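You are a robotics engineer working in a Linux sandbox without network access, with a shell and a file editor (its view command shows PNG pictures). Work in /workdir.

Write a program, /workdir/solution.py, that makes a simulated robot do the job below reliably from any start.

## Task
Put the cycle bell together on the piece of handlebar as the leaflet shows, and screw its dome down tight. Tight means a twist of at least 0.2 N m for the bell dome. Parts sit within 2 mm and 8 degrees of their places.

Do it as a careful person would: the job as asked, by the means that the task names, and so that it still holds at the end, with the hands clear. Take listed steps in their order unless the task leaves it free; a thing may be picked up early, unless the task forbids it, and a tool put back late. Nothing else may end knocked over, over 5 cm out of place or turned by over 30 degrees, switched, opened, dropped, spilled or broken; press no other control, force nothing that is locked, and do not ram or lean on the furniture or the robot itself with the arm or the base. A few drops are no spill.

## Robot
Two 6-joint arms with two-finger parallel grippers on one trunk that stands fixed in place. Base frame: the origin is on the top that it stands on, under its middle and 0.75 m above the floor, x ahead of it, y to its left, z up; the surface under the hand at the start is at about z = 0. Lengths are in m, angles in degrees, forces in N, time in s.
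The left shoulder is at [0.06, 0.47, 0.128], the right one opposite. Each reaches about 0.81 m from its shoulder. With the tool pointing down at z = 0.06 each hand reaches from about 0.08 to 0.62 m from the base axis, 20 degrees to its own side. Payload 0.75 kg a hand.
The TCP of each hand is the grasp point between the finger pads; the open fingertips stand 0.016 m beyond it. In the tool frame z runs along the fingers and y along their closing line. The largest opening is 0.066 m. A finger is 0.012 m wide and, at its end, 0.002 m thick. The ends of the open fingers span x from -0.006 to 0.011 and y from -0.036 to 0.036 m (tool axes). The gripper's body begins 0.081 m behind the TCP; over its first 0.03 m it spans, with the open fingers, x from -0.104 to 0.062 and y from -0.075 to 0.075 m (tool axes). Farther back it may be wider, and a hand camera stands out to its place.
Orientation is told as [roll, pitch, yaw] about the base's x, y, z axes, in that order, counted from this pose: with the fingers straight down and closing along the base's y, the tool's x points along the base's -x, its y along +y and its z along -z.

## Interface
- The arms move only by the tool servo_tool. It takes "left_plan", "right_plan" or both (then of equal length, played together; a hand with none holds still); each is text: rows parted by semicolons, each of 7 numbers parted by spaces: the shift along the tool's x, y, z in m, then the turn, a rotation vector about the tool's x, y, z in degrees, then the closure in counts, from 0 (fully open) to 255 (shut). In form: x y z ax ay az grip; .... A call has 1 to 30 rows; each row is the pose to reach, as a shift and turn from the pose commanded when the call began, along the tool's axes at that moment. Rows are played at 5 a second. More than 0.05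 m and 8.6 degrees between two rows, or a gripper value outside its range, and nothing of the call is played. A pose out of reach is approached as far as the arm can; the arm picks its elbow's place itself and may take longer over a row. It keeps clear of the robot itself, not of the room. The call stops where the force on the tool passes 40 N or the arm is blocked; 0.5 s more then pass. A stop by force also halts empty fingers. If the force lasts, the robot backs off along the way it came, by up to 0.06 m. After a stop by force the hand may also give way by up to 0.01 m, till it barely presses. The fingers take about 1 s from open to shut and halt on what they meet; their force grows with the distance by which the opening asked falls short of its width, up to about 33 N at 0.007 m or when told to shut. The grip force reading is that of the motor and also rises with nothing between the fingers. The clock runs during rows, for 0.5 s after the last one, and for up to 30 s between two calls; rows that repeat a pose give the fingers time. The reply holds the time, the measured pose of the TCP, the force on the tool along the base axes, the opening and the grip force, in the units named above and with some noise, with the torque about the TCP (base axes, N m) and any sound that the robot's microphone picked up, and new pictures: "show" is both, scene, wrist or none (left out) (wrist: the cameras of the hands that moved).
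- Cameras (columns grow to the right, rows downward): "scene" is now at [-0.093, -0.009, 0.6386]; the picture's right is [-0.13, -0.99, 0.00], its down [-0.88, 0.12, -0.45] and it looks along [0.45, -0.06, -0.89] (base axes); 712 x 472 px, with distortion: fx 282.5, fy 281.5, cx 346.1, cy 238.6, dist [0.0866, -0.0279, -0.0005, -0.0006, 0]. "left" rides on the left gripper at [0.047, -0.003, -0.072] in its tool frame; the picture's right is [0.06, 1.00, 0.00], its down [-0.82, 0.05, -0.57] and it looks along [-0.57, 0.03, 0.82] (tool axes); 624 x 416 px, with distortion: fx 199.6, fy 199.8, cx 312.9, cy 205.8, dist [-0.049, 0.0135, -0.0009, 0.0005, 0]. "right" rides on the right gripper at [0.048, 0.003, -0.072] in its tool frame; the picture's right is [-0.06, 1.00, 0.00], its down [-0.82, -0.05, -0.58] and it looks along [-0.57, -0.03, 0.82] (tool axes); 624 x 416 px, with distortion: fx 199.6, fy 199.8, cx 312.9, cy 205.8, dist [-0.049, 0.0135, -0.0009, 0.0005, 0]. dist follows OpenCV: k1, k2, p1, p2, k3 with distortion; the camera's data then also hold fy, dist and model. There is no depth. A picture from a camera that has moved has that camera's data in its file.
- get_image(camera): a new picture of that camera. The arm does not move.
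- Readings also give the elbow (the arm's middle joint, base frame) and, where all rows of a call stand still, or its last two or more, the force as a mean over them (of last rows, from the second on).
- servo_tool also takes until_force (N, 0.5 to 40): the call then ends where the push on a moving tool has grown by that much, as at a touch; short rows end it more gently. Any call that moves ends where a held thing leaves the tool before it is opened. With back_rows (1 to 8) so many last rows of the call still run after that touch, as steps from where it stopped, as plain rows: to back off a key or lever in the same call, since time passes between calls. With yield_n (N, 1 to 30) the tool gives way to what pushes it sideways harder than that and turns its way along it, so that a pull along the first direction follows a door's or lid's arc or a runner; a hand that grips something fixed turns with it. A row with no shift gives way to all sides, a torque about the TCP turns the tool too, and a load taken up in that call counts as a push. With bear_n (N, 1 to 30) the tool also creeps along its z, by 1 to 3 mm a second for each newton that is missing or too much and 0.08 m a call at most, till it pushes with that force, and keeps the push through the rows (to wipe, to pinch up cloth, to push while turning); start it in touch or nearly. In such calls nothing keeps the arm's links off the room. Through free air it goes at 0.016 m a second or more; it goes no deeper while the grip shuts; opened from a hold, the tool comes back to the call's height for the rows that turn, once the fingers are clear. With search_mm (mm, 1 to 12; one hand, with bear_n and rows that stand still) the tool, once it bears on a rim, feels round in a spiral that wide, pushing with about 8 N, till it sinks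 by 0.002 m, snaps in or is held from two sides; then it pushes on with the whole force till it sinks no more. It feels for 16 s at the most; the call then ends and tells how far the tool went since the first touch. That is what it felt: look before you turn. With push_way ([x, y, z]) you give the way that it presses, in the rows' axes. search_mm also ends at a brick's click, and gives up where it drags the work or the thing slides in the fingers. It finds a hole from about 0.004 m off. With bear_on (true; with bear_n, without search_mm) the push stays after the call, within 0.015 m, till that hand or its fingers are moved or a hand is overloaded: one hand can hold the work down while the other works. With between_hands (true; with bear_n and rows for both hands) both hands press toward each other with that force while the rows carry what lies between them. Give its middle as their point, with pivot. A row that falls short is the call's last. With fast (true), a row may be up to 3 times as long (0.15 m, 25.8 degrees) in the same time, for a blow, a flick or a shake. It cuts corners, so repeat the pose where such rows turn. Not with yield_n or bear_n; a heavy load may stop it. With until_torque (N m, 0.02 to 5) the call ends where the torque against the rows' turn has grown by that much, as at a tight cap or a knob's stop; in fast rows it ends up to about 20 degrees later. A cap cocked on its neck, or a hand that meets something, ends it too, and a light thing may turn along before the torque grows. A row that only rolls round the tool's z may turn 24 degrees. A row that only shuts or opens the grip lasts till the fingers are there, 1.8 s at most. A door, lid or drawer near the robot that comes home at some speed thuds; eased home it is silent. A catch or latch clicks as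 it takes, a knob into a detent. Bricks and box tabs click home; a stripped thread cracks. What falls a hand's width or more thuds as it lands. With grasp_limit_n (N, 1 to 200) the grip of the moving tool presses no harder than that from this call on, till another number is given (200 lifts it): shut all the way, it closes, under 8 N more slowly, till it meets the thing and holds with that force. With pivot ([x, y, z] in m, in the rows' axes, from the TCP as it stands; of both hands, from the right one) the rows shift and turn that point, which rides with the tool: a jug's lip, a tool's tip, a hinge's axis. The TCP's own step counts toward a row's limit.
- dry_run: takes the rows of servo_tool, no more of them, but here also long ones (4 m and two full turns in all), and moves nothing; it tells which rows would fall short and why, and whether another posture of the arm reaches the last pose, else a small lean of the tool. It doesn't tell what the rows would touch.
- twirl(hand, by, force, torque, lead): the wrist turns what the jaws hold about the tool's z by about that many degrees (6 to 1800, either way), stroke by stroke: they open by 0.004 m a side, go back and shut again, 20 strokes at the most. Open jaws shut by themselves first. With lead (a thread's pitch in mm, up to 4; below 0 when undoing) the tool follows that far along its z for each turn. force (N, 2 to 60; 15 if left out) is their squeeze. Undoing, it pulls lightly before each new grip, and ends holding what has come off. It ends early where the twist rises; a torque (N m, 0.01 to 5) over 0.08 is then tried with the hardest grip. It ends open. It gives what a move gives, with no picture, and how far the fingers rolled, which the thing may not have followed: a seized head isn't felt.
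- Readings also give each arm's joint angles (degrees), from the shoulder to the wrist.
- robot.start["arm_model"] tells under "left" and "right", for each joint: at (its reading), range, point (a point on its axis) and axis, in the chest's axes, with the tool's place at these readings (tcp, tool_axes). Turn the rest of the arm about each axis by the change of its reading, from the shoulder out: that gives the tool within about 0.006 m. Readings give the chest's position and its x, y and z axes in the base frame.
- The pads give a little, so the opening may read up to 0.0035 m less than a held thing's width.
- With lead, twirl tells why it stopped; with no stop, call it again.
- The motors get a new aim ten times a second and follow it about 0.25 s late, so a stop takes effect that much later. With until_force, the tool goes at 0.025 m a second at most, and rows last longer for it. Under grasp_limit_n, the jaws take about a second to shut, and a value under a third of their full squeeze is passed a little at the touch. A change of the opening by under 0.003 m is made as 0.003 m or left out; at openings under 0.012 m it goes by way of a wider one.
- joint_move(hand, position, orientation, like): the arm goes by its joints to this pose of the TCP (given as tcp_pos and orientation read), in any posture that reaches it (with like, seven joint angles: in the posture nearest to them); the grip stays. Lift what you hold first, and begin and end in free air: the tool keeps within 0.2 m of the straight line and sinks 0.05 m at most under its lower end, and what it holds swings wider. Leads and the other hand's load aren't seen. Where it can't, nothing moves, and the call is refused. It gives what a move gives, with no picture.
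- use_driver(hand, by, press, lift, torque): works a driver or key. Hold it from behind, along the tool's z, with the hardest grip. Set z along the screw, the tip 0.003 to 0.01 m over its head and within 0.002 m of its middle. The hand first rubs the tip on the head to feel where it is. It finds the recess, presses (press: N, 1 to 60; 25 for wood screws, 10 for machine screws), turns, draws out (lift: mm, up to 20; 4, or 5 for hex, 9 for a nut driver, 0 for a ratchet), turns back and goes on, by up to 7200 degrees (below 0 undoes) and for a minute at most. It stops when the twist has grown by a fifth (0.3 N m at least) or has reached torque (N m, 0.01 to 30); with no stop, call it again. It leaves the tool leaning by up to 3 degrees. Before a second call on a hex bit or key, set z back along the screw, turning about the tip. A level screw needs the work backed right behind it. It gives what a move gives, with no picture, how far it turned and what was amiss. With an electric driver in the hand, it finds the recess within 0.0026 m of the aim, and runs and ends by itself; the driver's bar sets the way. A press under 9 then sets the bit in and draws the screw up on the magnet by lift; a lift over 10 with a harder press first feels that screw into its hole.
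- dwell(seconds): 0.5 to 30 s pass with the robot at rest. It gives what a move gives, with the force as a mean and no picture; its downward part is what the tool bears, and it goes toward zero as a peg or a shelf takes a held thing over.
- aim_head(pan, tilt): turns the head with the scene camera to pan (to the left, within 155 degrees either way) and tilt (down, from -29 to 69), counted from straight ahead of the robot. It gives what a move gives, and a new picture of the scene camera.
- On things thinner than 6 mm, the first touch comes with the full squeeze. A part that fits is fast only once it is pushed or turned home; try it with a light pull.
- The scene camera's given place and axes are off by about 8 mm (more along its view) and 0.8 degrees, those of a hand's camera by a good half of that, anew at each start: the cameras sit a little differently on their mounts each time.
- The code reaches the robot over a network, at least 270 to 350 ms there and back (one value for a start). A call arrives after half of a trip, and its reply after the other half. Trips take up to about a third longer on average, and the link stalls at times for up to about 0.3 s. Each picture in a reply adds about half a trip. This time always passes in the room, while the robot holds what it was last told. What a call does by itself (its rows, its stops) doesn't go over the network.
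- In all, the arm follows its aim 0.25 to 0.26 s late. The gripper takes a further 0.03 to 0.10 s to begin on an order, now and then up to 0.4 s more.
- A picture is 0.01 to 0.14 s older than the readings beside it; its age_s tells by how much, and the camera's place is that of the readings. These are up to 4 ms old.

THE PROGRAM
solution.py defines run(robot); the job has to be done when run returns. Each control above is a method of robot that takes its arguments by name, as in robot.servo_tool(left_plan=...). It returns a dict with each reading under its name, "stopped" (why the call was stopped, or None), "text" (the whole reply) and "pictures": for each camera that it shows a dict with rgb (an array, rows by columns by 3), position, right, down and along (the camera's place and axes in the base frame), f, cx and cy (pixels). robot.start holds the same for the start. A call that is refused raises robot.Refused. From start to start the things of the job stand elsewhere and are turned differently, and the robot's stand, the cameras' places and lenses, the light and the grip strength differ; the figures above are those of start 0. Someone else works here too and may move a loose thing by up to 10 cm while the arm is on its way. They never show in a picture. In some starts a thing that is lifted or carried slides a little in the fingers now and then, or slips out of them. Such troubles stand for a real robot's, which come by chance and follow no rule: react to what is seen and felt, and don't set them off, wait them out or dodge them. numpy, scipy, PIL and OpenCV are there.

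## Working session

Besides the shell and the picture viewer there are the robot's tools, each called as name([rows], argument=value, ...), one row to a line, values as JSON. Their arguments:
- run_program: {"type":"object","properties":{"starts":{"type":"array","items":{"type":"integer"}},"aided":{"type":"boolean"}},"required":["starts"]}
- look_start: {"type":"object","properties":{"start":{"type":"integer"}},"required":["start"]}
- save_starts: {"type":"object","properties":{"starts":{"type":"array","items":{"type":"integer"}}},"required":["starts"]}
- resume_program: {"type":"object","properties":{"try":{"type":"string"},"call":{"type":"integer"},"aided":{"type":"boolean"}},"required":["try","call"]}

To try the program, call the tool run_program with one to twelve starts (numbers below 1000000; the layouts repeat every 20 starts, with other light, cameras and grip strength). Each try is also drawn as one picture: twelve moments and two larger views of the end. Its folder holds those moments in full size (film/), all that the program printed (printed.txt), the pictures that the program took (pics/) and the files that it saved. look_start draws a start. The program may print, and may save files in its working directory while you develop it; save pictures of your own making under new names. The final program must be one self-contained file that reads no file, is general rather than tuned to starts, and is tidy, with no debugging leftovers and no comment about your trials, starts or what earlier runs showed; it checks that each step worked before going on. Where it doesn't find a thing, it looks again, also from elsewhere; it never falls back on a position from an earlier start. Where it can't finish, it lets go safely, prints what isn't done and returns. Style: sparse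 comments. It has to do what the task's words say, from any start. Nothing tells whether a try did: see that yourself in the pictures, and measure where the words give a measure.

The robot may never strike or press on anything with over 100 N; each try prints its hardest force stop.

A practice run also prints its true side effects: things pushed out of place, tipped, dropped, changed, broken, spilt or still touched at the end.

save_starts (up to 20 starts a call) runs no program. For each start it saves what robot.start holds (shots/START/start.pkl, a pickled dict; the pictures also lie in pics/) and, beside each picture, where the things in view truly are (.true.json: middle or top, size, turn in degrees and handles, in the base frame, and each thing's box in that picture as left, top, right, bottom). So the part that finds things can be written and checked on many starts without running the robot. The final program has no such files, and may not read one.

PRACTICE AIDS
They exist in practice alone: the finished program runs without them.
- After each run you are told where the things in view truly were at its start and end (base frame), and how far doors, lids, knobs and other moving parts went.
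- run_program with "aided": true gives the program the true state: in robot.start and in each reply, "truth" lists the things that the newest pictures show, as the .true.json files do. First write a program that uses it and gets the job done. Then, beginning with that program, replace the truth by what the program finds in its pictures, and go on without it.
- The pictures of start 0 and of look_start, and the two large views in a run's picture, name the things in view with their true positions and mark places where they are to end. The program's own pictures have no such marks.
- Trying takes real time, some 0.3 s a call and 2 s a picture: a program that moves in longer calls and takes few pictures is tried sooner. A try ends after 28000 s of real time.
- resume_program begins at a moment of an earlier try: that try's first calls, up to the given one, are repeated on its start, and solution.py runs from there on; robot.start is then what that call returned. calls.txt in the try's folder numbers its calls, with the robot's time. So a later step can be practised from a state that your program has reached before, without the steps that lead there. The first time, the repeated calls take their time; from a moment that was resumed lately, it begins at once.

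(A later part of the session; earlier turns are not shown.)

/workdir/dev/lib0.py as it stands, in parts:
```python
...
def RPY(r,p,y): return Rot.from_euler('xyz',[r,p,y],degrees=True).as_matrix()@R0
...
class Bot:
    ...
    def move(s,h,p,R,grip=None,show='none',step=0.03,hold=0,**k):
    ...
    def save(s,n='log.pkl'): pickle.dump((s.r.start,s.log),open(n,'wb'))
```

run_program(starts=[0], aided=true)

```text
start 0: the program ran to its end; ended at 23 s after 13 calls; force stops 0; side effects: none; picture: runs/003_start0/film.png
truly, at the start (base frame, m): red thumb lever middle [0.385, 0.186, 0.008], turned -175.0 degrees; cream gear wheel middle [0.201, 0.15, 0.005], turned 69.0 degrees; blue gear bridge middle [0.416, -0.118, 0.003], turned -88.0 degrees; bell striker middle [0.354, -0.156, 0.011], turned -21.0 degrees; bell dome middle [0.306, 0.148, 0.015], turned -46.0 degrees; striker rest middle [0.335, -0.23, 0.01], turned -90.0 degrees; bell leaflet middle [0.644, -0.034, 0.133], turned -92.0 degrees; scrap tray middle [0.37, 0.52, 0.013], turned -90.0 degrees
truly, at the end (base frame, m): red thumb lever middle [0.385, 0.186, 0.008], turned -175.0 degrees; cream gear wheel middle [0.201, 0.15, 0.005], turned 69.0 degrees; blue gear bridge middle [0.416, -0.118, 0.003], turned -88.0 degrees; bell striker middle [0.354, -0.156, 0.011], turned -21.0 degrees; bell dome middle [0.306, 0.148, 0.015], turned -46.0 degrees; scrap tray middle [0.37, 0.52, 0.013], turned -90.0 degrees; striker rest middle [0.335, -0.23, 0.01], turned -90.0 degrees; new seal middle [0.28, 0.6, 0.007], turned -90.0 degrees; cracked seal middle [0.465, 0.59, 0.007], turned -90.0 degrees
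1.8] deg [-0.   0.4  0.1] F [3.4, -2.7, 2.2] w 0.0659 None t 1.7
right cmd [0.56  0.11  0.235] [  0. -50.   0.] err mm [-164.1 -164.8   22.5] deg [-0.9 37.1 -0.1] F [-3.7, -5.8, -3.1] w 0.0659 None t 3.5
right cmd [0.56  0.01  0.235] [  0. -50.   0.] err mm [-161.3 -157.8   14.1] deg [-0.9 37.3 -0.1] F [3.2, 5.1, 2.6] w 0.0659 None t 5.4
right cmd [ 0.56  -0.08   0.235] [  0. -50.   0.] err mm [-160.5 -158.6   17.7] deg [-0.8 37.5 -0.2] F [3.6, 4.0, 3.5] w 0.0659 None t 7.0
right cmd [ 0.56  -0.18   0.235] [  0. -50.   0.] err mm [-161.8 -159.5   19.3] deg [-0.3 37.6 -0.1] F [3.7, 2.3, 1.6] w 0.0659 None t 8.7
right cmd [ 0.51  -0.18   0.135] [  0. -50.   0.] err mm [-211.1 -162.7   72.8] deg [-0.1 37.2 -0.1] F [3.3, 1.9, 1.0] w 0.0659 None t 10.5
right cmd [ 0.51  -0.08   0.135] [  0. -50.   0.] err mm [-215.5 -166.2   74.6] deg [ 0.2 36.4  0. ] F [-2.3, -2.9, -2.6] w 0.0659 None t 12.3
right cmd [0.51  0.01  0.135] [  0. -50.   0.] err mm [-213.9 -167.    73.3] deg [ 0.  36.4  0. ] F [-3.2, -4.2, -2.3] w 0.0659 None t 13.9
right cmd [0.51  0.11  0.135] [  0. -50.   0.] err mm [-213.9 -165.7   73.9] deg [-0.2 36.4 -0. ] F [-2.6, -6.0, -2.7] w 0.0659 None t 15.8
t: 15.8
left_tcp_pos: [0.3008, 0.3295, 0.247]
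left_orientation: [0.0, 0.4, 0.3]
left_wrist_force: [2.1, -1.1, 0.2]
left_wrist_torque: [0.02, 0.03, 0.02]
left_width: 0.0659
left_finger_force: 0.1
left_joint angles: [30.1, -14.8, 0.0, 102.3, 0.2, 93.0, 30.4]
left_elbow: [0.0432, 0.48, 0.4329]
right_tcp_pos: [0.2961, -0.0557, 0.2089]
right_orientation: [-0.2, -13.6, 0.1]
right_wrist_force: [-2.6, -6.0, -2.7]
right_wrist_torque: [0.08, -0.01, 0.05]
right_width: 0.0659
right_finger_force: 0.1
right_joint angles: [65.5, 19.5, 0.0, 68.2, -12.4, 86.8, 65.4]
right_elbow: [0.125, -0.3282, 0.3911]
right joints allow a turn about the tool's z of: [110.0, -240.0]
chest position: [0.0002, -0.0, 0.1281]
chest axes: [[1.0, 0.0, 0.0], [0.0, 1.0, 0.0], [0.0, 0.0, 1.0]]
head pan, tilt: [-7.6, 63.2]
right cmd [ 0.36 -0.04  0.16] [0. 0. 0.] err mm [-164.9 -157.2  151.9] deg [-0.5 36.6  0.1] F [3.5, 5.1, 2.6] w 0.0659 None t 18.4
right cmd [ 0.36 -0.04  0.11] [0. 0. 0.] err mm [-195.2 -159.8  165. ] deg [-0.7 37.  -0.4] F [3.1, 3.1, 2.5] w 0.0659 None t 19.9
right cmd [ 0.33 -0.04  0.1 ] [ 0. 30.  0.] err mm [-199.4 -162.6  190. ] deg [ 0.7 34.9  0.2] F [0.1, 0.3, 1.0] w 0.0659 None t 21.7
right cmd [ 0.33 -0.35  0.2 ] [0. 0. 0.] err mm [-188.8  123.5   88. ] deg [ 1.2 62.5 -1.4] F [0.8, 5.6, -2.1] w 0.0659 None t 23.1
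```

```bash
cd /workdir/runs/003_start0; ls . pics; cat calls.txt | cut -c1-300; head -c 2500 printed.txt; python3 -c "
import pickle
s,l=pickle.load(open('log.pkl','rb'))
print(l[1][2]['text'])
print(l[1][2].keys())
print(l[-1][2]['text'])
"
```

```text
.:
calls.txt
film
film.png
log.pkl
pics
printed.txt
solution.py

pics:
000_left.json
000_left.png
000_right.json
000_right.png
000_scene.json
000_scene.png
002_right.json
002_right.png
003_right.json
003_right.png
005_right.json
005_right.png
006_right.json
006_right.png
007_right.json
007_right.png
009_right.json
009_right.png
010_right.json
010_right.png
011_right.json
011_right.png
013_right.json
013_right.png
013_scene.json
013_scene.png
014_right.json
014_right.png
015_right.json
015_right.png
016_scene.json
016_scene.png
1 1.7 s servo_tool
2 3.5 s servo_tool
3 5.4 s servo_tool
4 7.0 s servo_tool
5 8.7 s servo_tool
6 10.5 s servo_tool
7 12.3 s servo_tool
8 13.9 s servo_tool
9 15.8 s servo_tool
10 18.4 s servo_tool
11 19.9 s servo_tool
12 21.7 s servo_tool
13 23.1 s servo_tool
[{'name': 'red thumb lever', 'centre': [0.385, 0.186, 0.008], 'size': [0.024, 0.044, 0.015], 'yaw': -175.0, 'tilt': 0, 'foot_top_z': [0.0, 0.015]}, {'name': 'cream gear wheel', 'centre': [0.201, 0.15, 0.005], 'size': [0.017, 0.017, 0.01], 'yaw': 69.0, 'tilt': 0, 'foot_top_z': [0.0, 0.01]}, {'name': 'blue gear bridge', 'centre': [0.416, -0.118, 0.003], 'size': [0.031, 0.008, 0.006], 'yaw': -88.0, 'tilt': 0, 'foot_top_z': [0.0, 0.007]}, {'name': 'bell striker', 'centre': [0.354, -0.156, 0.011], 'size': [0.041, 0.011, 0.022], 'yaw': -21.0, 'tilt': 0, 'foot_top_z': [0.0, 0.022]}, {'name': 'bell dome', 'centre': [0.306, 0.148, 0.015], 'size': [0.059, 0.058, 0.029], 'yaw': -46.0, 'tilt': 0, 'foot_top_z': [0.0, 0.029]}, {'name': 'striker rest', 'centre':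 [0.335, -0.23, 0.01], 'size': [0.05, 0.04, 0.019], 'yaw': -90.0, 'tilt': 0, 'foot_top_z': [0.0, 0.019]}, {'name': 'bell leaflet', 'centre': [0.644, -0.034, 0.133], 'size': [0.42, 0.193, 0.265], 'yaw': -92.0, 'tilt': 0, 'foot_top_z': [0.0, 0.265]}, {'name': 'scrap tray', 'centre': [0.37, 0.52, 0.013], 'size': [0.12, 0.1, 0.026], 'yaw': -90.0, 'tilt': 0, 'foot_top_z': [0.0, 0.026]}]
left cmd [0.3  0.33 0.25] [0. 0. 0.] err mm [ 2.4 -3.  -1.8] deg [-0.   0.4  0.1] F [3.4, -2.7, 2.2] w 0.0659 None t 1.7
right cmd [0.56  0.11  0.235] [  0. -50.   0.] err mm [-164.1 -164.8   22.5] deg [-0.9 37.1 -0.1] F [-3.7, -5.8, -3.1] w 0.0659 None t 3.5
right cmd [0.56  0.01  0.235] [  0. -50.   0.] err mm [-161.3 -157.8   14.1] deg [-0.9 37.3 -0.1] F [3.2, 5.1, 2.6] w 0.0659 None t 5.4
right cmd [ 0.56  -0.08   0.235] [  0. -50.   0.] err mm [-160.5 -158.6   17.7] deg [-0.8 37.5 -0.2] F [3.6, 4.0, 3.5] w 0.0659 None t 7.0
right cmd [ 0.56  -0.18   0.235] [  0. -50.   0.] err mm [-161.8 -159.5   19.3] deg [-0.3 37.6 -0.1] F [3.7, 2.3, 1.6] w 0.0659 None t 8.7
right cmd [ 0.51  -0.18   0.135] [  0. -50.   0.] err mm [-211.1 -162.7   72.8] deg [-0.1 37.2 -0.1] F [3.3, 1.9, 1.0] w 0.0659 None t 10.5
right cmd [ 0.51  -0.08   0.135] [  0. -50.   0.] err mm [-215.5 -166.2   74.6] deg [ 0.2 36.4  0. ] F [-2.3, -2.9, -2.6] w 0.0659 None t 12.3
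right cmd [0.51  0.01  0.135] [  0. -50.   0.] err mm [-213.9 -167.    73.3] deg [ 0.  36.4  0. ] F [-3.2, -4.2, -2.3] w 0.0659 None t 13.9
right cmd [0.51  0.11  0.135] [  0. -50.   0.] err mm [-213.9 -165.7   73.9] deg [-0.2 36.4 -0. ] F [-2.6, -6.0, -2.7] w 0.0659 None t 15.8
t: 15.8
left_tcp_pos: [0.3008, 0.3295, 0.247]
left_orientation: [0.0, 0.4, 0.3]
left_wrist_force: [2.1, -1.1, 0.2]
left_wt: 3.5
left_tcp_pos: [0.3016, 0.3284, 0.2475]
left_orientation: [0.1, 0.5, 0.2]
left_wrist_force: [3.3, -2.2, 2.7]
left_wrist_torque: [0.04, 0.09, 0.02]
left_width: 0.0659
left_finger_force: 0.0
left_joint angles: [30.2, -14.6, 0.0, 102.0, 0.2, 93.1, 30.4]
left_elbow: [0.0442, 0.4788, 0.4331]
right_tcp_pos: [0.3959, -0.0548, 0.2575]
right_orientation: [-0.9, -12.9, 0.4]
right_wrist_force: [-3.7, -5.8, -3.1]
right_wrist_torque: [-0.07, 0.14, 0.01]
right_width: 0.0659
right_finger_force: 0.0
right_joint angles: [55.1, 41.7, 0.0, 20.5, -11.7, 110.6, 50.0]
right_elbow: [0.2, -0.2698, 0.312]
right hand out of reach, approached as far as the arm can: row 4 (row 4: joint 3 at its end (1 is at the shoulder); short by 0.03 m and 5.0 degrees)
right joints allow a turn about the tool's z of: [120.0, -220.0]
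chest position: [0.0002, -0.0, 0.1281]
chest axes: [[1.0, 0.0, 0.0], [0.0, 1.0, 0.0], [0.0, 0.0, 1.0]]
head pan, tilt: [-7.6, 63.2]
dict_keys(['stopped', 'text', 't', 'left_tcp_pos', 'left_orientation', 'left_wrist_force', 'left_wrist_torque', 'left_width', 'left_finger_force', 'left_joint angles', 'left_elbow', 'right_tcp_pos', 'right_orientation', 'right_wrist_force', 'right_wrist_torque', 'right_width', 'right_finger_force', 'right_joint angles', 'right_elbow', 'right hand out of reach, approached as far as the arm can', "right joints allow a turn about the tool's z of", 'chest position', 'chest axes', 'head pan, tilt', 'truth', 'pictures'])
t: 23.1
left_tcp_pos: [0.3006, 0.3297, 0.2473]
left_orientation: [0.0, 0.4, 0.3]
left_wrist_force: [1.7, -1.8, 0.7]
left_wrist_torque: [0.0, 0.02, 0.02]
left_width: 0.0659
left_finger_force: 0.0
left_joint angles: [30.1, -15.0, 0.0, 102.3, 0.2, 93.0, 30.3]
left_elbow: [0.0432, 0.48, 0.4329]
right_tcp_pos: [0.1412, -0.2265, 0.288]
right_orientation: [0.7, 62.5, -1.1]
right_wrist_force: [0.8, 5.6, -2.1]
right_wrist_torque: [0.49, -0.75, -1.03]
right_width: 0.0659
right_finger_force: 0.0
right_joint angles: [42.6, -0.9, 0.0, 100.2, 48.1, 123.3, 55.5]
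right_elbow: [0.1009, -0.433, 0.4288]
right hand out of reach, approached as far as the arm can: row 2 (row 2: joint 5 at its end (1 is at the shoulder); short by 0.024 m and 2.0 degrees)
right joints allow a turn about the tool's z of: [120.0, -230.0]
chest position: [0.0002, -0.0, 0.1281]
chest axes: [[1.0, 0.0, 0.0], [0.0, 1.0, 0.0], [0.0, 0.0, 1.0]]
head pan, tilt: [-7.6, 63.2]
```

View /workdir/runs/003_start0/film.png

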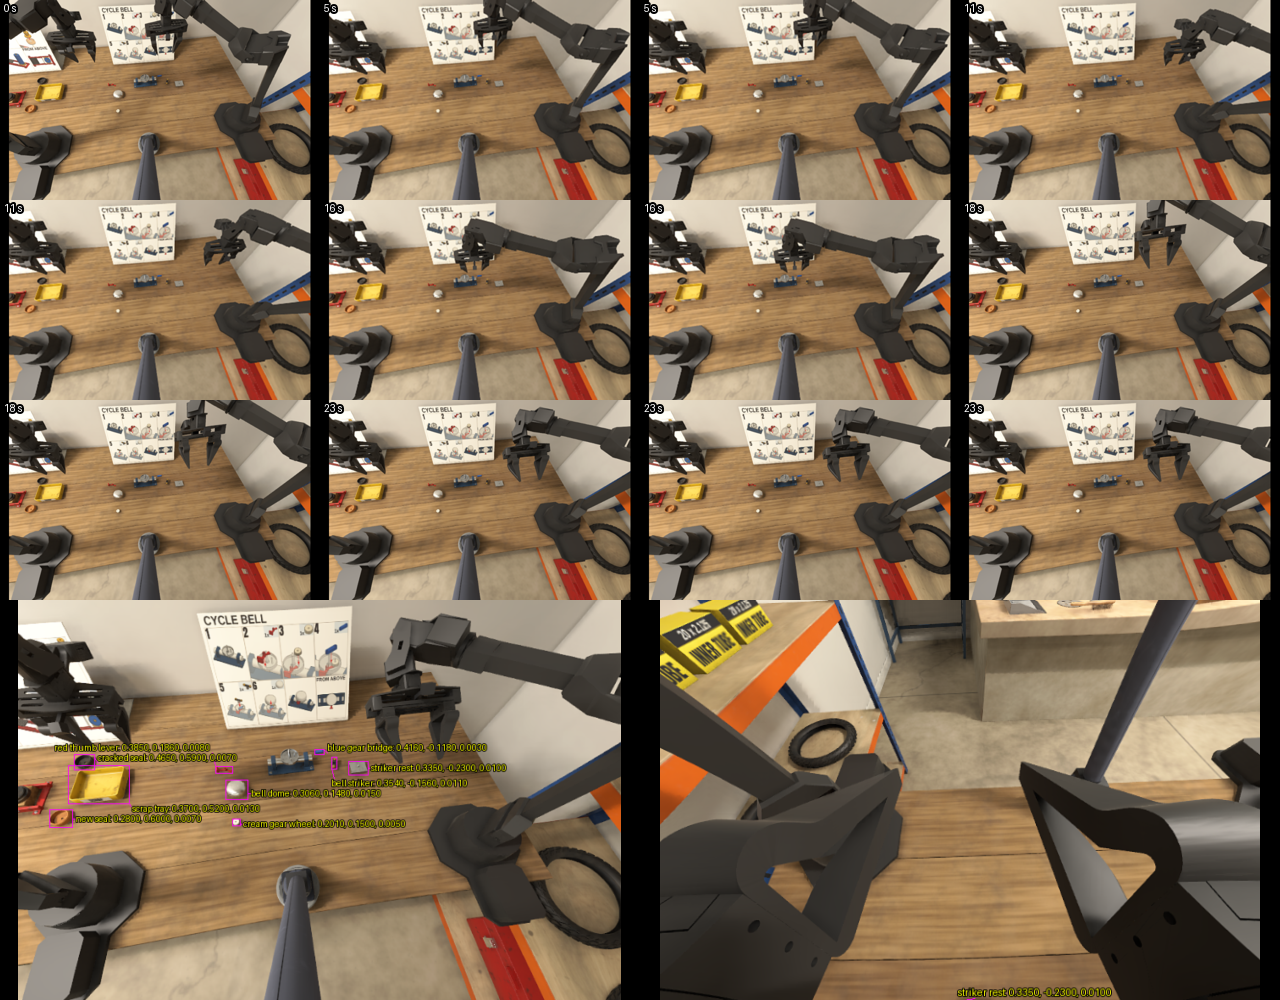

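```bash
cd /workdir; cat > dev/kin.py <<'EOF'
import numpy as np, pickle
from scipy.spatial.transform import Rotation as Rot
np.set_printoptions(precision=4,suppress=True,linewidth=160)
def fk(m,q,all=False):
    R=np.eye(3);t=np.zeros(3);out=[]
    for a,p,ax,v in zip(m['at'],m['point'],m['axis'],q):
        p=np.array(p);ax=np.array(ax)
        out.append((R@p+t,R@ax))
        if np.linalg.norm(ax)<.5: continue
        Q=Rot.from_rotvec(ax/np.linalg.norm(ax)*np.radians(v-a)).as_matrix()
        t=R@(p-Q@p)+t;R=R@Q
    if all: return out,R@m['tcp']+t,R@np.array(m['tool_axes']).T
    return R@m['tcp']+t,R@np.array(m['tool_axes']).T
if __name__=='__main__':
    for s in (0,1,6):
      d=pickle.load(open(f'shots/{s}/start.pkl','rb'))
      for h in('left','right'):
        o,p,R=fk(d['arm_model'][h],[0]*7,True)
        print(h)
        for a in o: print(*a)
        print(p);print(R)
EOF
python3 dev/kin.py | head -60
```

```text
left
[ 0.06   0.47  -0.048] [ 0.  0. -1.]
[0.06 0.47 0.  ] [-0.  1.  0.]
[0.06 0.47 0.  ] [0. 0. 0.]
[0.1195 0.47   0.3   ] [-0.  1. -0.]
[0.1195 0.47   0.5   ] [ 0.0001  0.0001 -1.    ]
[0.1194 0.47   0.6   ] [0.0001 1.     0.    ]
[0.1194 0.47   0.7048] [ 0.0001 -0.     -1.    ]
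[0.1193 0.47   0.7998]
[[ 1.      0.0009 -0.0009]
 [-0.0009  1.      0.    ]
 [ 0.0009 -0.      1.    ]]
right
[ 0.06  -0.47  -0.048] [0. 0. 1.]
[ 0.06 -0.47  0.  ] [0.0001 0.9999 0.    ]
[ 0.06 -0.47  0.  ] [0. 0. 0.]
[ 0.1195 -0.47    0.3   ] [0.0001 0.9999 0.    ]
[ 0.1195 -0.47    0.5001] [0. 0. 1.]
[ 0.1196 -0.47    0.6   ] [0.0001 1.     0.    ]
[ 0.1196 -0.47    0.7047] [-0.0001  0.      1.    ]
[ 0.1195 -0.4699  0.7997]
[[ 1.     -0.0008 -0.0009]
 [ 0.0008  1.      0.    ]
 [ 0.0009 -0.      1.    ]]
left
[ 0.06   0.47  -0.048] [ 0.  0. -1.]
[0.06 0.47 0.  ] [0.0001 1.     0.    ]
[0.06 0.47 0.  ] [0. 0. 0.]
[0.1195 0.47   0.3   ] [ 0.0001  1.     -0.    ]
[0.1195 0.47   0.5   ] [ 0.0001  0.     -1.    ]
[0.1195 0.47   0.6   ] [0.0001 1.     0.    ]
[0.1194 0.47   0.7047] [ 0.0002 -0.     -1.    ]
[0.1194 0.47   0.7997]
[[ 1.      0.0009 -0.001 ]
 [-0.0009  1.      0.    ]
 [ 0.001  -0.      1.    ]]
right
[ 0.06  -0.47  -0.048] [0. 0. 1.]
[ 0.06 -0.47  0.  ] [-0.  1.  0.]
[ 0.06 -0.47  0.  ] [0. 0. 0.]
[ 0.1195 -0.47    0.3   ] [-0.  1. -0.]
[ 0.1195 -0.4701  0.5001] [-0. -0.  1.]
[ 0.1195 -0.47    0.6001] [0.     1.     0.0001]
[ 0.1194 -0.47    0.7049] [-0.0002 -0.0001  1.    ]
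[ 0.1193 -0.47    0.7999]
[[ 1.     -0.0008 -0.001 ]
 [ 0.0007  1.     -0.0001]
 [ 0.0009  0.0001  1.    ]]
left
[ 0.06   0.47  -0.048] [ 0.  0. -1.]
[0.06 0.47 0.  ] [0.0001 1.     0.    ]
[0.06 0.47 0.  ] [0. 0. 0.]
[0.1195 0.47   0.3   ] [0.0001 1.     0.    ]
[0.1196 0.47   0.5   ] [-0.     -0.0001 -1.    ]
[0.1196 0.47   0.6001] [ 0.0001  1.     -0.    ]
[0.1196 0.47   0.7048] [-0.0001 -0.     -1.    ]
[0.1196 0.4701 0.7998]
[[ 1.      0.0008 -0.0007]
 [-0.0009  1.      0.    ]
 [ 0.0007 -0.      1.    ]]
```

```bash
cd /workdir; cat >> dev/lib0.py <<'EOF'
def ik(h,p,R):
    sg=1 if h=='right' else -1
    w=np.array(p)-0.2*R[:,2]-[0.06,-0.47*sg,0.128]
    az=np.arctan2(w[1],w[0]); r=np.hypot(w[0],w[1]); d=np.hypot(r,w[2])
    a=np.hypot(.0595,.3); c=(d*d-a*a-.09)/(2*a*.3)
    if abs(c)>1: return None
    e=np.arccos(c); off=np.arctan2(.0595,.3)
    q2=np.arctan2(r,w[2])-np.arctan2(.3*np.sin(e),a+.3*np.cos(e))-off
    q3=e+off
    F=Rot.from_euler('ZY',[az,q2+q3]).as_matrix()
    M=F.T@R
    q5=np.arccos(np.clip(M[2,2],-1,1)); q4=np.arctan2(M[1,2],M[0,2]); q6=np.arctan2(M[2,1],-M[2,0])
    return np.degrees([az*sg,q2,q3,q4*sg,q5,q6*sg])
EOF
cat > /tmp/t.py <<'EOF'
import sys; sys.path.insert(0,'dev')
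from lib0 import *
np.set_printoptions(precision=1,suppress=True)
print(ik('left',[0.355, 0.2218, 0.245],RPY(.5,.5,0)), ik('right',[0.3368, -0.1106, 0.2676],RPY(-.6,.5,.1)))
for y in (0.23,0.12,0.02,-0.08):
  for x,z in ((0.405,0.19),(0.36,0.08)):
    print(y,z,ik('left',[x,y,z],RPY(0,-55,0)),ik('right',[x,y,z],RPY(0,-55,0)))
EOF
python3 /tmp/t.py; python3 -c "
import cv2,numpy as np
ims=[cv2.imread(f'/workdir/shots/{s}/pics/000_scene.png') for s in (10,11,6,16,19,7)]
cv2.imwrite(f'/tmp/m.png',np.vstack([np.hstack(ims[i:i+2]) for i in (0,2,4)]))"
```

```text
[40.1  5.7 79.6 -0.1 95.4 40.1] [ 52.4  22.2  51.5   0.  107.1  52.3]
0.23 0.19 [ 53.   -5.7 120.9 -64.7  46.3  92.9] None
0.23 0.08 [ 60.4   4.2 135.3 -84.8  45.7 127.9] None
0.12 0.19 [ 62.6  10.6 100.3 -61.1  56.2  93.2] None
0.12 0.08 [ 68.7  18.4 113.2 -73.1  52.9 119.1] None
0.02 0.19 [ 68.1  27.6  74.3 -56.7  65.3  87.4] [ 69.7  35.9  60.1 -54.9  70.   83.2]
0.02 0.08 [ 73.2  32.8  88.  -64.6  60.2 108.6] [ 74.5  39.5  75.5 -61.6  63.8 103.4]
-0.08 0.19 [ 71.8  59.7  15.4 -51.4  84.2  67.3] [ 65.1  17.   91.  -59.4  59.6  91.6]
-0.08 0.08 [ 76.1  52.6  50.5 -57.1  71.2  93.2] [ 70.8  23.9 103.9 -69.5  55.6 115.2]
```

View /tmp/m.png

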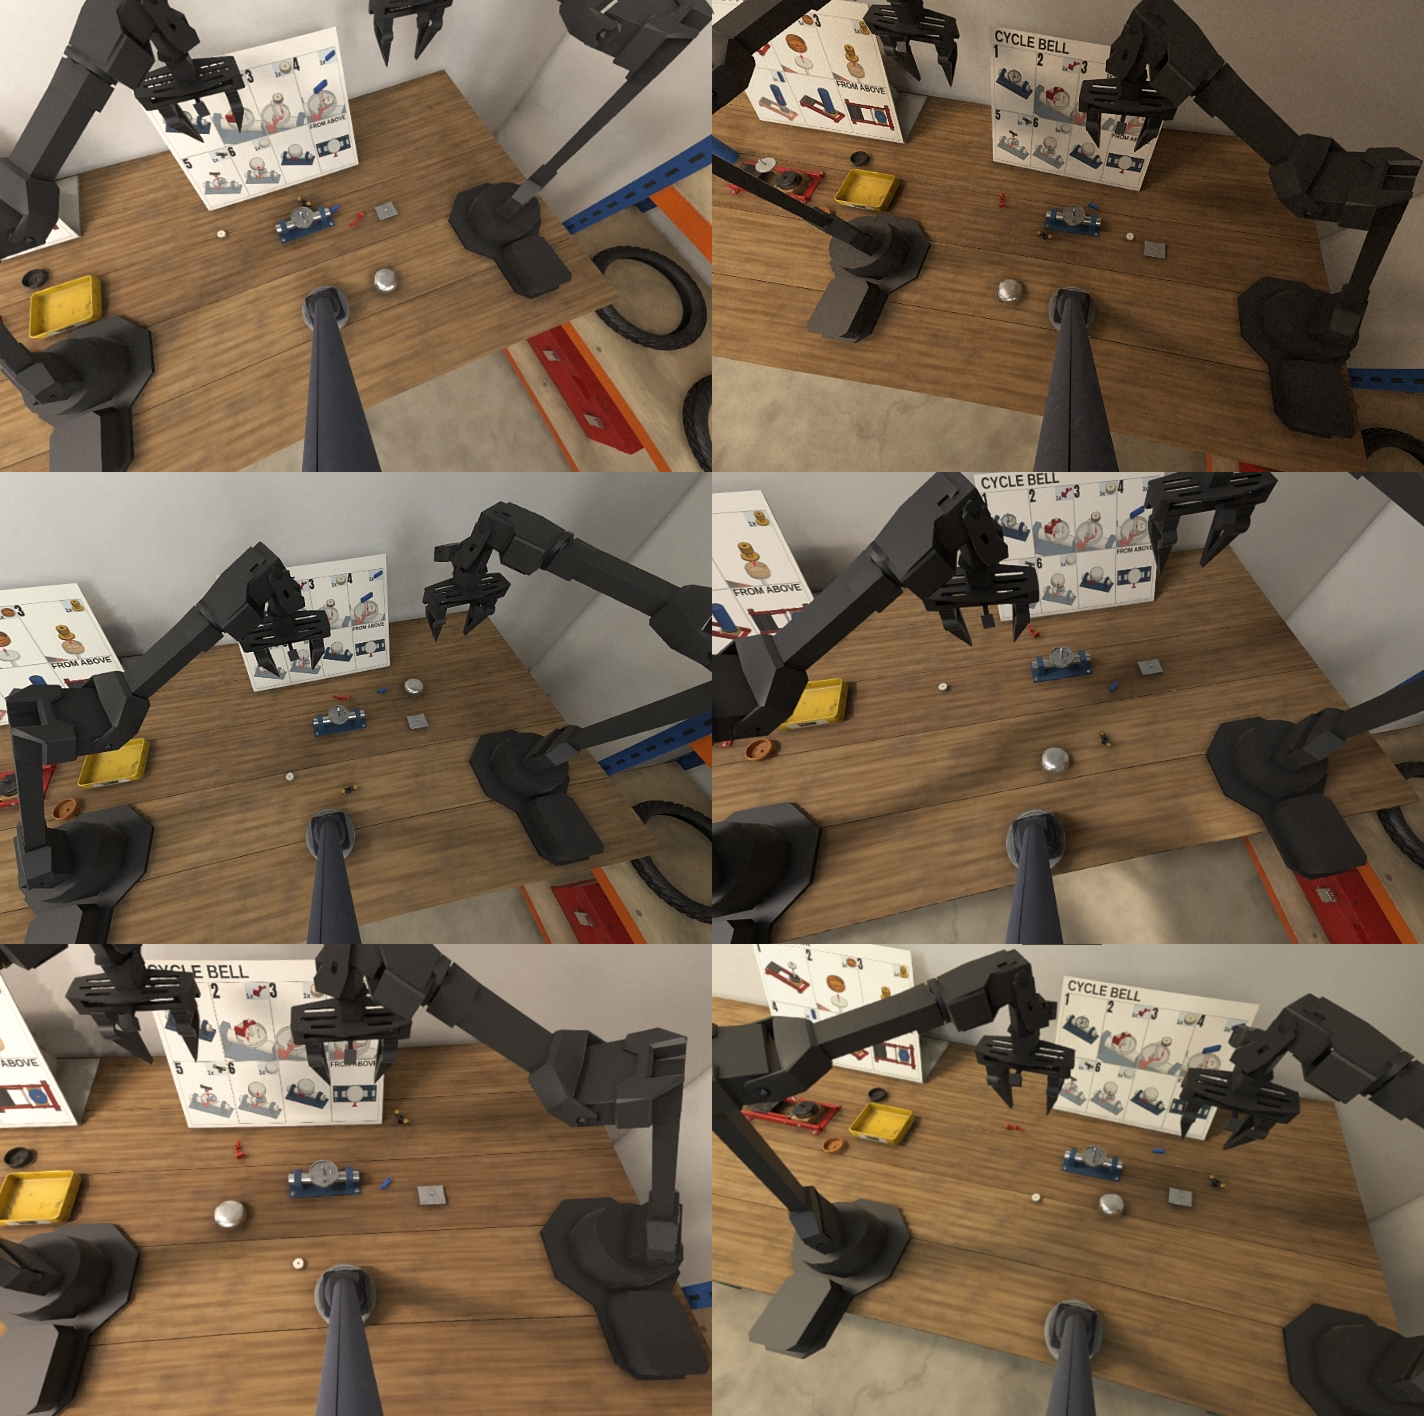

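```bash
cd /workdir; cat > /tmp/t.py <<'EOF'
import sys,pickle,numpy as np,cv2
d=pickle.load(open('shots/0/start.pkl','rb'));c=d['pictures']['scene']
K=np.array([[c['f'],0,c['cx']],[0,c['fy'],c['cy']],[0,0,1]])
for u,v,z in((212,15,.265),(246,152,0),(390,140,0)):
    n=cv2.undistortPoints(np.array([[[u,v]]],float),K,c['dist'])[0,0]
    r=c['right']*n[0]+c['down']*n[1]+c['along']
    print(c['position']+r*(z-c['position'][2])/r[2])
EOF
python3 /tmp/t.py
cat dev/lib0.py > solution.py; cat >> solution.py <<'EOF'
def run(robot):
    b=Bot(robot)
    b.move('right',[0.28,-0.3,0.25],RPY(0,0,0))
    b.move('left',[0.33,0.26,0.25],RPY(0,-55,0))
    for y in (0.265,0.16,0.055,-0.04):
        r=b.move('left',[0.405,y,0.185],RPY(0,-55,0),show='wrist')
    b.move('left',[0.35,y,0.185],RPY(0,-55,0))
    for y in (-0.04,0.055,0.16,0.265):
        r=b.move('left',[0.365,y,0.085],RPY(0,-50,0),show='wrist')
    b.move('left',[0.21,0.2,0.16],RPY(0,0,0))
    b.move('left',[0.21,0.02,0.12],RPY(0,0,0),show='wrist')
    b.move('left',[0.21,0.02,0.10],RPY(0,0,0),show='wrist')
    b.move('left',[0.17,0.02,0.10],RPY(0,20,0),show='wrist')
    b.move('left',[0.2,0.3,0.2],RPY(0,0,0),show='scene')
    b.save()
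EOF
```

```text
[0.70194164 0.19334632 0.265     ]
[0.54897031 0.20217637 0.        ]
[ 0.54267155 -0.22784722  0.        ]
```

```bash
cd /workdir; sed -i 's/\[0.405,y,0.185\],RPY(0,-55,0)/[0.437,y,0.19],RPY(0,-60,0)/; s/\[0.365,y,0.085\],RPY(0,-50,0)/[0.375,y,0.085],RPY(0,-55,0)/' solution.py; tail -16 solution.py
```

```text
    return np.degrees([az*sg,q2,q3,q4*sg,q5,q6*sg])
def run(robot):
    b=Bot(robot)
    b.move('right',[0.28,-0.3,0.25],RPY(0,0,0))
    b.move('left',[0.33,0.26,0.25],RPY(0,-55,0))
    for y in (0.265,0.16,0.055,-0.04):
        r=b.move('left',[0.437,y,0.19],RPY(0,-60,0),show='wrist')
    b.move('left',[0.35,y,0.185],RPY(0,-55,0))
    for y in (-0.04,0.055,0.16,0.265):
        r=b.move('left',[0.375,y,0.085],RPY(0,-55,0),show='wrist')
    b.move('left',[0.21,0.2,0.16],RPY(0,0,0))
    b.move('left',[0.21,0.02,0.12],RPY(0,0,0),show='wrist')
    b.move('left',[0.21,0.02,0.10],RPY(0,0,0),show='wrist')
    b.move('left',[0.17,0.02,0.10],RPY(0,20,0),show='wrist')
    b.move('left',[0.2,0.3,0.2],RPY(0,0,0),show='scene')
    b.save()
```

run_program(starts=[19], aided=true)

```text
start 19: the program ran to its end; ended at 31 s after 16 calls; force stops 0; side effects: none; picture: runs/004_start19/film.png
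truly, at the start (base frame, m): red thumb lever middle [0.316, 0.211, 0.008], turned -61.0 degrees; cream gear wheel middle [0.063, 0.082, 0.005], turned -28.0 degrees; blue gear bridge middle [0.217, -0.094, 0.003], turned -45.0 degrees; bell striker middle [0.37, -0.141, 0.011], turned 34.0 degrees; bell dome middle [0.164, 0.213, 0.015], turned 149.0 degrees; bell leaflet middle [0.467, 0.108, 0.133], turned -91.0 degrees; striker rest middle [0.185, -0.18, 0.01], turned -90.0 degrees; scrap tray middle [0.22, 0.57, 0.013], turned -90.0 degrees
truly, at the end (base frame, m): red thumb lever middle [0.316, 0.211, 0.008], turned -61.0 degrees; cream gear wheel middle [0.063, 0.082, 0.005], turned -28.0 degrees; blue gear bridge middle [0.217, -0.094, 0.003], turned -45.0 degrees; bell striker middle [0.37, -0.141, 0.011], turned 34.0 degrees; bell dome middle [0.164, 0.213, 0.015], turned 149.0 degrees; striker rest middle [0.185, -0.18, 0.01], turned -90.0 degrees; scrap tray middle [0.22, 0.57, 0.013], turned -90.0 degrees; bell leaflet middle [0.467, 0.109, 0.133], turned -91.0 degrees; cracked seal middle [0.315, 0.64, 0.007], turned -90.0 degrees
right cmd [ 0.28 -0.3   0.25] [0. 0. 0.] err mm [ 0.6  1.1 -0.9] deg [0.4 0.2 0.1] F [2.7, 1.7, 1.4] w 0.066 None t 2.7
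left cmd [0.33 0.26 0.25] [  0. -55.   0.] err mm [ 1.  -1.7 -2.3] deg [0.5 0.5 0.4] F [2.3, -3.0, 1.2] w 0.066 None t 4.9
left cmd [0.437 0.265 0.19 ] [  0. -60.   0.] err mm [-3.9  2.2  1.2] deg [-0.4  0.1 -0.1] F [-3.0, 1.4, 0.3] w 0.066 None t 6.7
left cmd [0.437 0.16  0.19 ] [  0. -60.   0.] err mm [-1.3  4.1  1.6] deg [-0.3 -0.  -0.2] F [-1.6, 3.2, -0.9] w 0.066 None t 8.4
left cmd [0.437 0.055 0.19 ] [  0. -60.   0.] err mm [-1.3  3.   2.3] deg [-0.   0.  -0.3] F [-1.9, 4.0, -0.7] w 0.066 None t 10.2
left cmd [ 0.437 -0.04   0.19 ] [  0. -60.   0.] err mm [ 2.5  1.9 -0.9] deg [ 0.1 -0.  -0.2] F [-2.4, 6.7, -1.8] w 0.066 None t 11.9
left cmd [ 0.35  -0.04   0.185] [  0. -55.   0.] err mm [  3.9  -6.  -20.2] deg [ 2.1 -0.2 -0.2] F [2.1, -8.2, -1.3] w 0.066 None t 13.5
left cmd [ 0.375 -0.04   0.085] [  0. -55.   0.] err mm [-0.9 -1.8  5.4] deg [-0.1 -0.3  0. ] F [0.7, -0.9, 0.1] w 0.066 None t 15.1
left cmd [0.375 0.055 0.085] [  0. -55.   0.] err mm [ -1.9  -2.2 -11.8] deg [1.6 0.4 0.1] F [1.3, -5.0, -1.7] w 0.066 None t 16.8
left cmd [0.375 0.16  0.085] [  0. -55.   0.] err mm [-1.  -2.7 -5.1] deg [1.  0.4 0.2] F [1.2, -3.6, -1.8] w 0.066 None t 18.6
left cmd [0.375 0.265 0.085] [  0. -55.   0.] err mm [ 0.2 -3.7 -1.6] deg [0.5 0.3 0.1] F [1.9, -3.5, -2.4] w 0.066 None t 20.3
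left cmd [0.21 0.2  0.16] [0. 0. 0.] err mm [-2.3  4.5  2.1] deg [ 0.1 -0.8  0.3] F [-2.4, 3.7, -1.5] w 0.066 None t 22.7
left cmd [0.21 0.02 0.12] [0. 0. 0.] err mm [2.  2.  0.6] deg [ 0.3 -0.4  0. ] F [-1.5, 5.7, -0.1] w 0.066 None t 25.0
left cmd [0.21 0.02 0.1 ] [0. 0. 0.] err mm [ 3.2 -1.4  7.4] deg [-0.1 -0.5  0.1] F [0.8, 0.0, 1.4] w 0.066 None t 26.1
left cmd [0.17 0.02 0.1 ] [ 0. 20.  0.] err mm [-1.   0.5  1. ] deg [ 0.2 -1.1 -0.1] F [-3.3, 4.7, -0.3] w 0.066 None t 27.7
left cmd [0.2 0.3 0.2] [0. 0. 0.] err mm [ 2.2 -1.4  1.2] deg [-0.2 -0.   0.1] F [3.4, -3.5, 1.5] w 0.066 None t 30.7
```

```bash
cd /workdir/runs/004_start19; ls pics/*.png; python3 -c "
import cv2,numpy as np,glob
f=sorted(glob.glob('pics/*_left.png'))[1:]
ims=[cv2.imread(x)[::-1,::-1] for x in f]
cv2.imwrite('/tmp/m.png',np.vstack([np.hstack(ims[i:i+2]) for i in (0,2,4,6)]))
cv2.imwrite('/tmp/m2.png',np.vstack([cv2.resize(cv2.imread(x)[:220,160:470],None,fx=3,fy=3,interpolation=cv2.INTER_CUBIC) for x in f[8:]]))
"
```

```text
pics/000_left.png
pics/000_right.png
pics/000_scene.png
pics/003_left.png
pics/005_left.png
pics/006_left.png
pics/007_left.png
pics/010_left.png
pics/011_left.png
pics/012_left.png
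pics/014_left.png
pics/016_left.png
pics/018_left.png
pics/019_left.png
pics/020_scene.png
```

View /tmp/m.png

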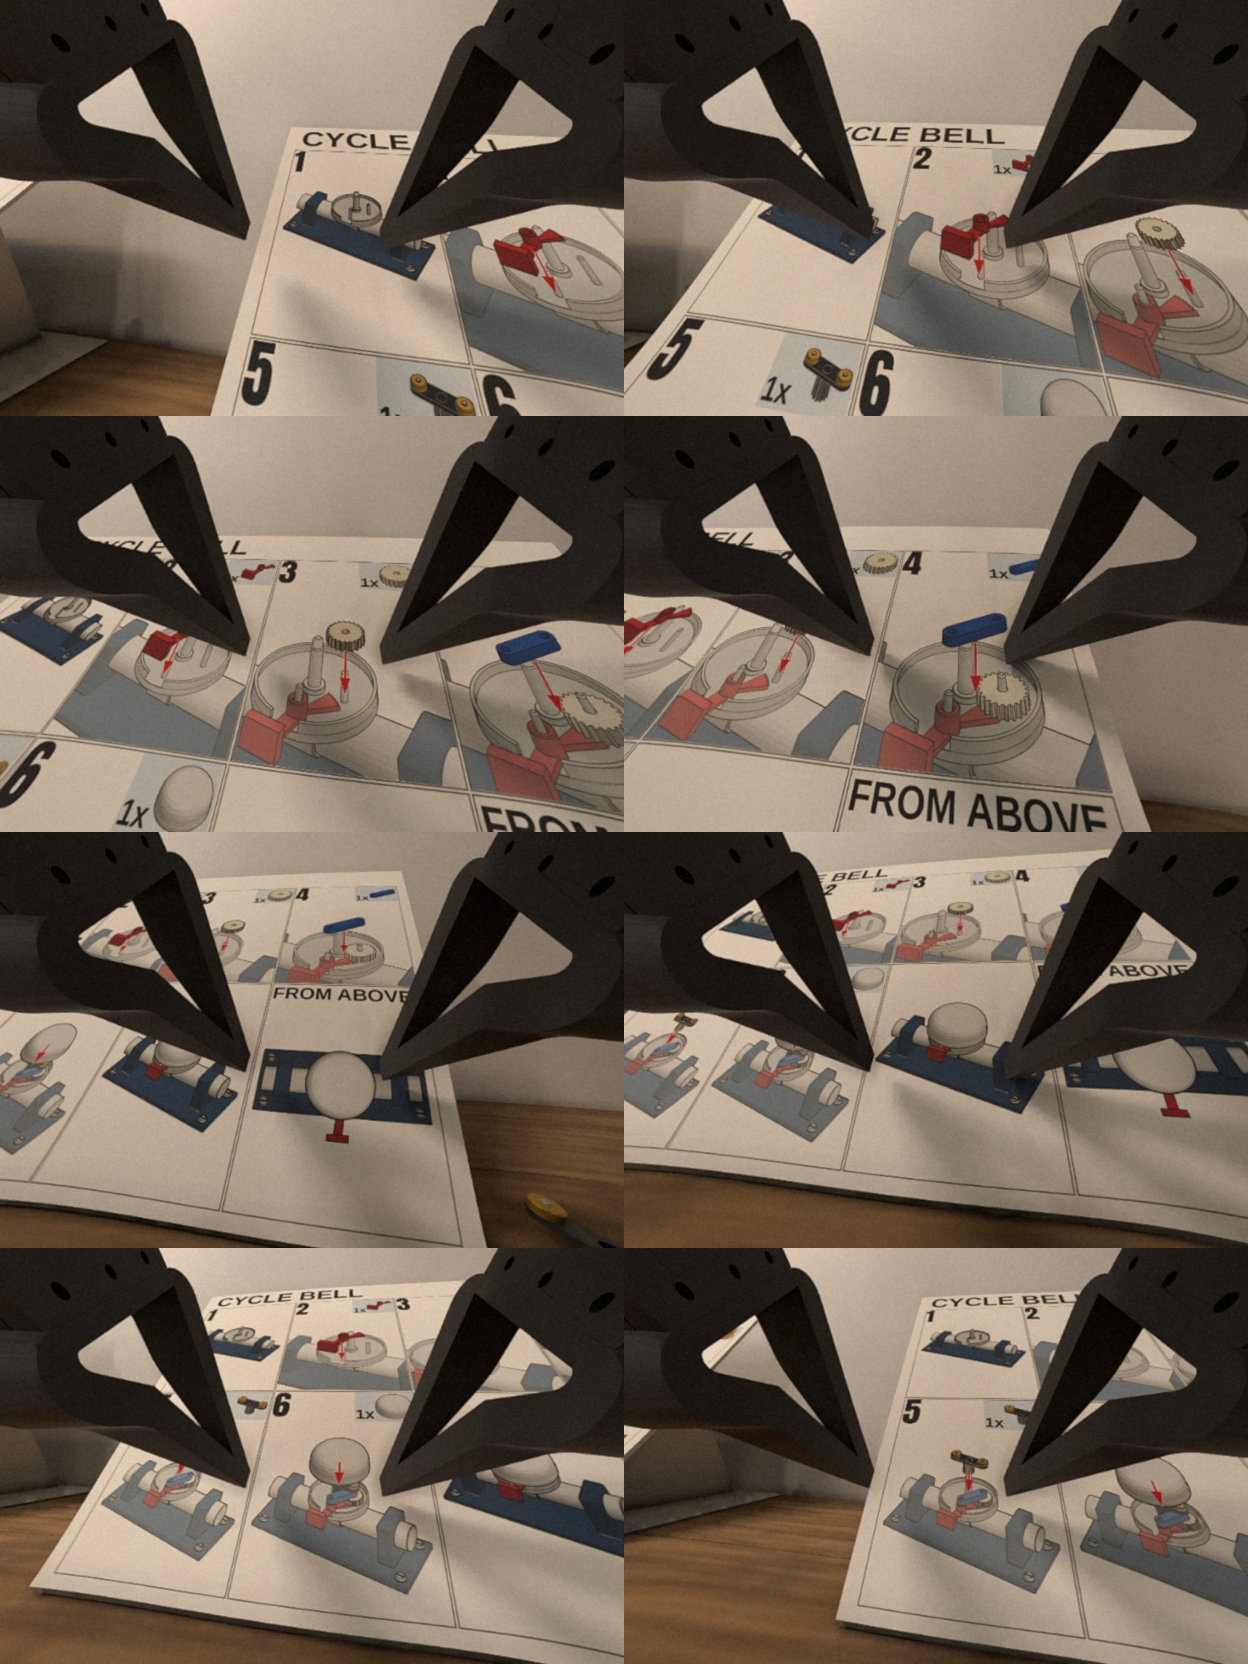

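View /tmp/m2.png

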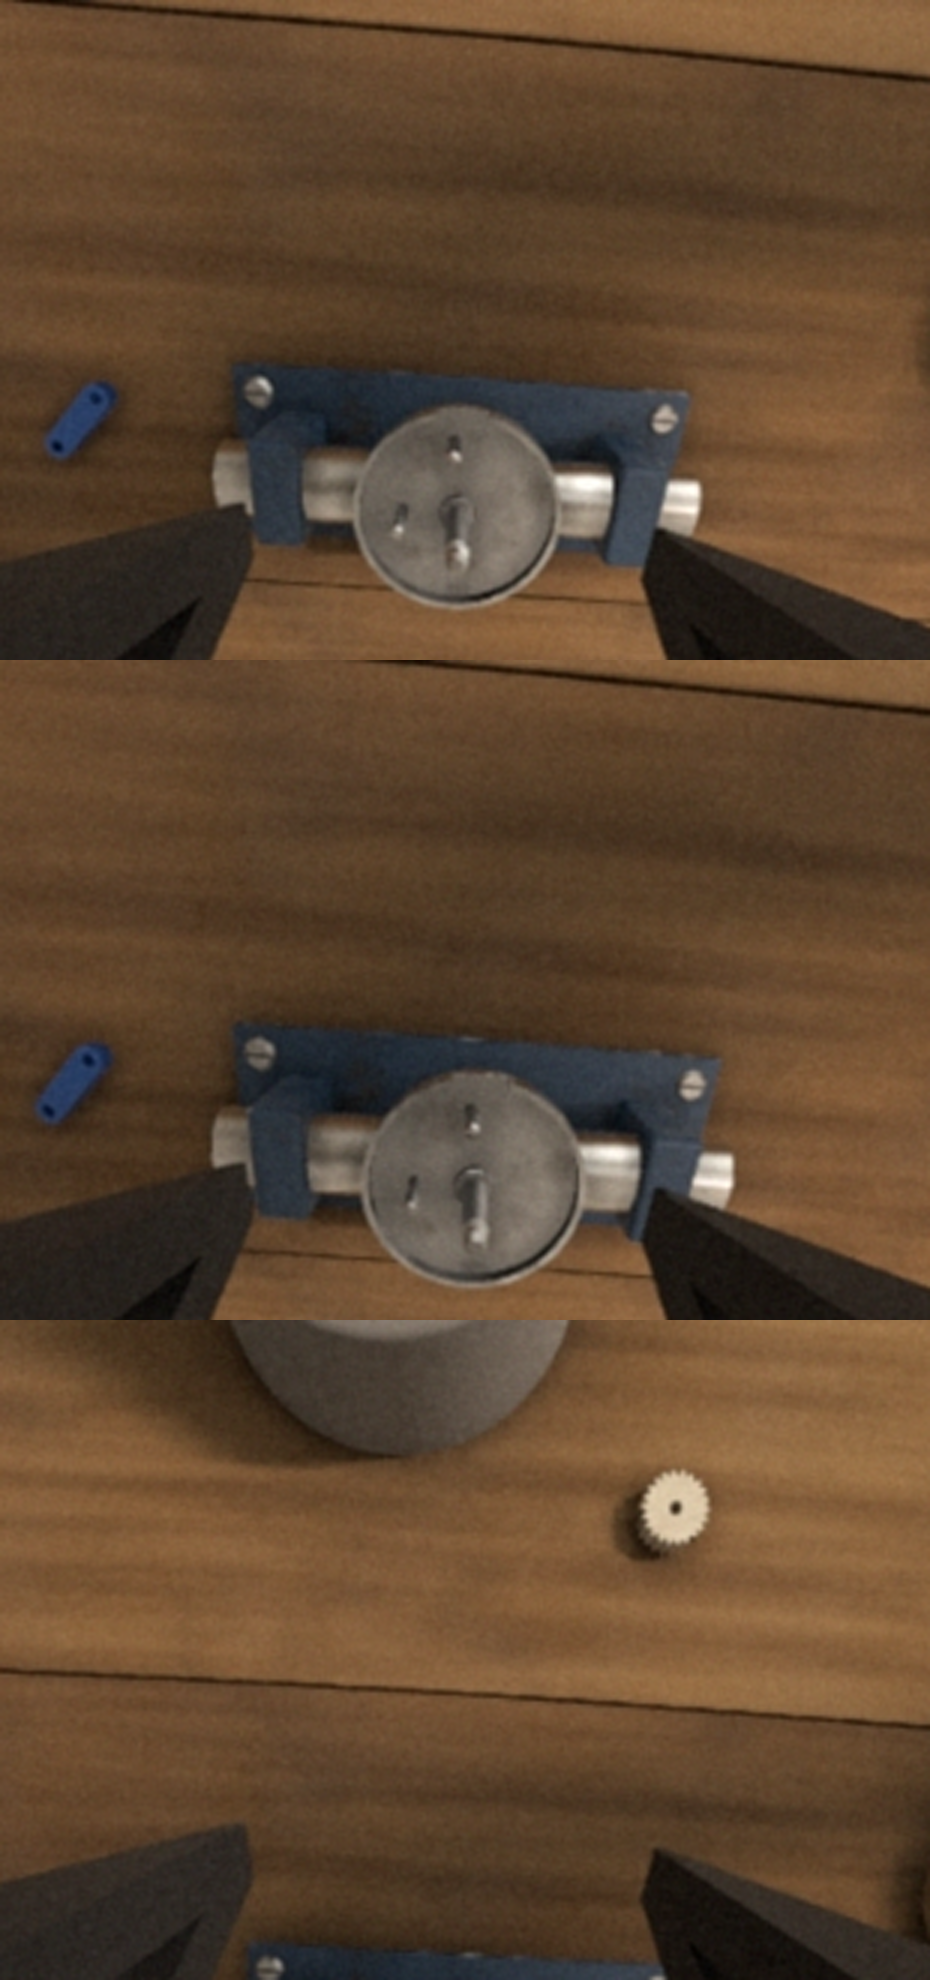

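```bash
cd /workdir/runs/004_start19; python3 -c "
import cv2,numpy as np,glob
def L(n): return cv2.imread(f'pics/{n:03d}_left.png')[::-1,::-1]
def C(im,x,y,w=170,h=150,s=4.5): 
    o=cv2.resize(im[y:y+h,x:x+w],None,fx=s,fy=s,interpolation=cv2.INTER_CUBIC); return np.clip(o*1.35,0,255).astype('uint8')
a=[C(L(5),280,180),C(L(5),454,205),C(L(6),225,200),C(L(7),255,190),C(L(14),250,180),C(L(12),250,180)]
cv2.imwrite('/tmp/m.png',np.vstack([np.hstack(a[i:i+2]) for i in (0,2,4)]))
a=[C(L(5),130,316,150,100,6),C(L(3),370,316,150,100,6),C(L(3),470,215,150,100,6),C(L(6),470,205,150,100,6)]
cv2.imwrite('/tmp/m2.png',np.vstack([np.hstack(a[i:i+2]) for i in (0,2)]))
"
```

```text
(no output)
```

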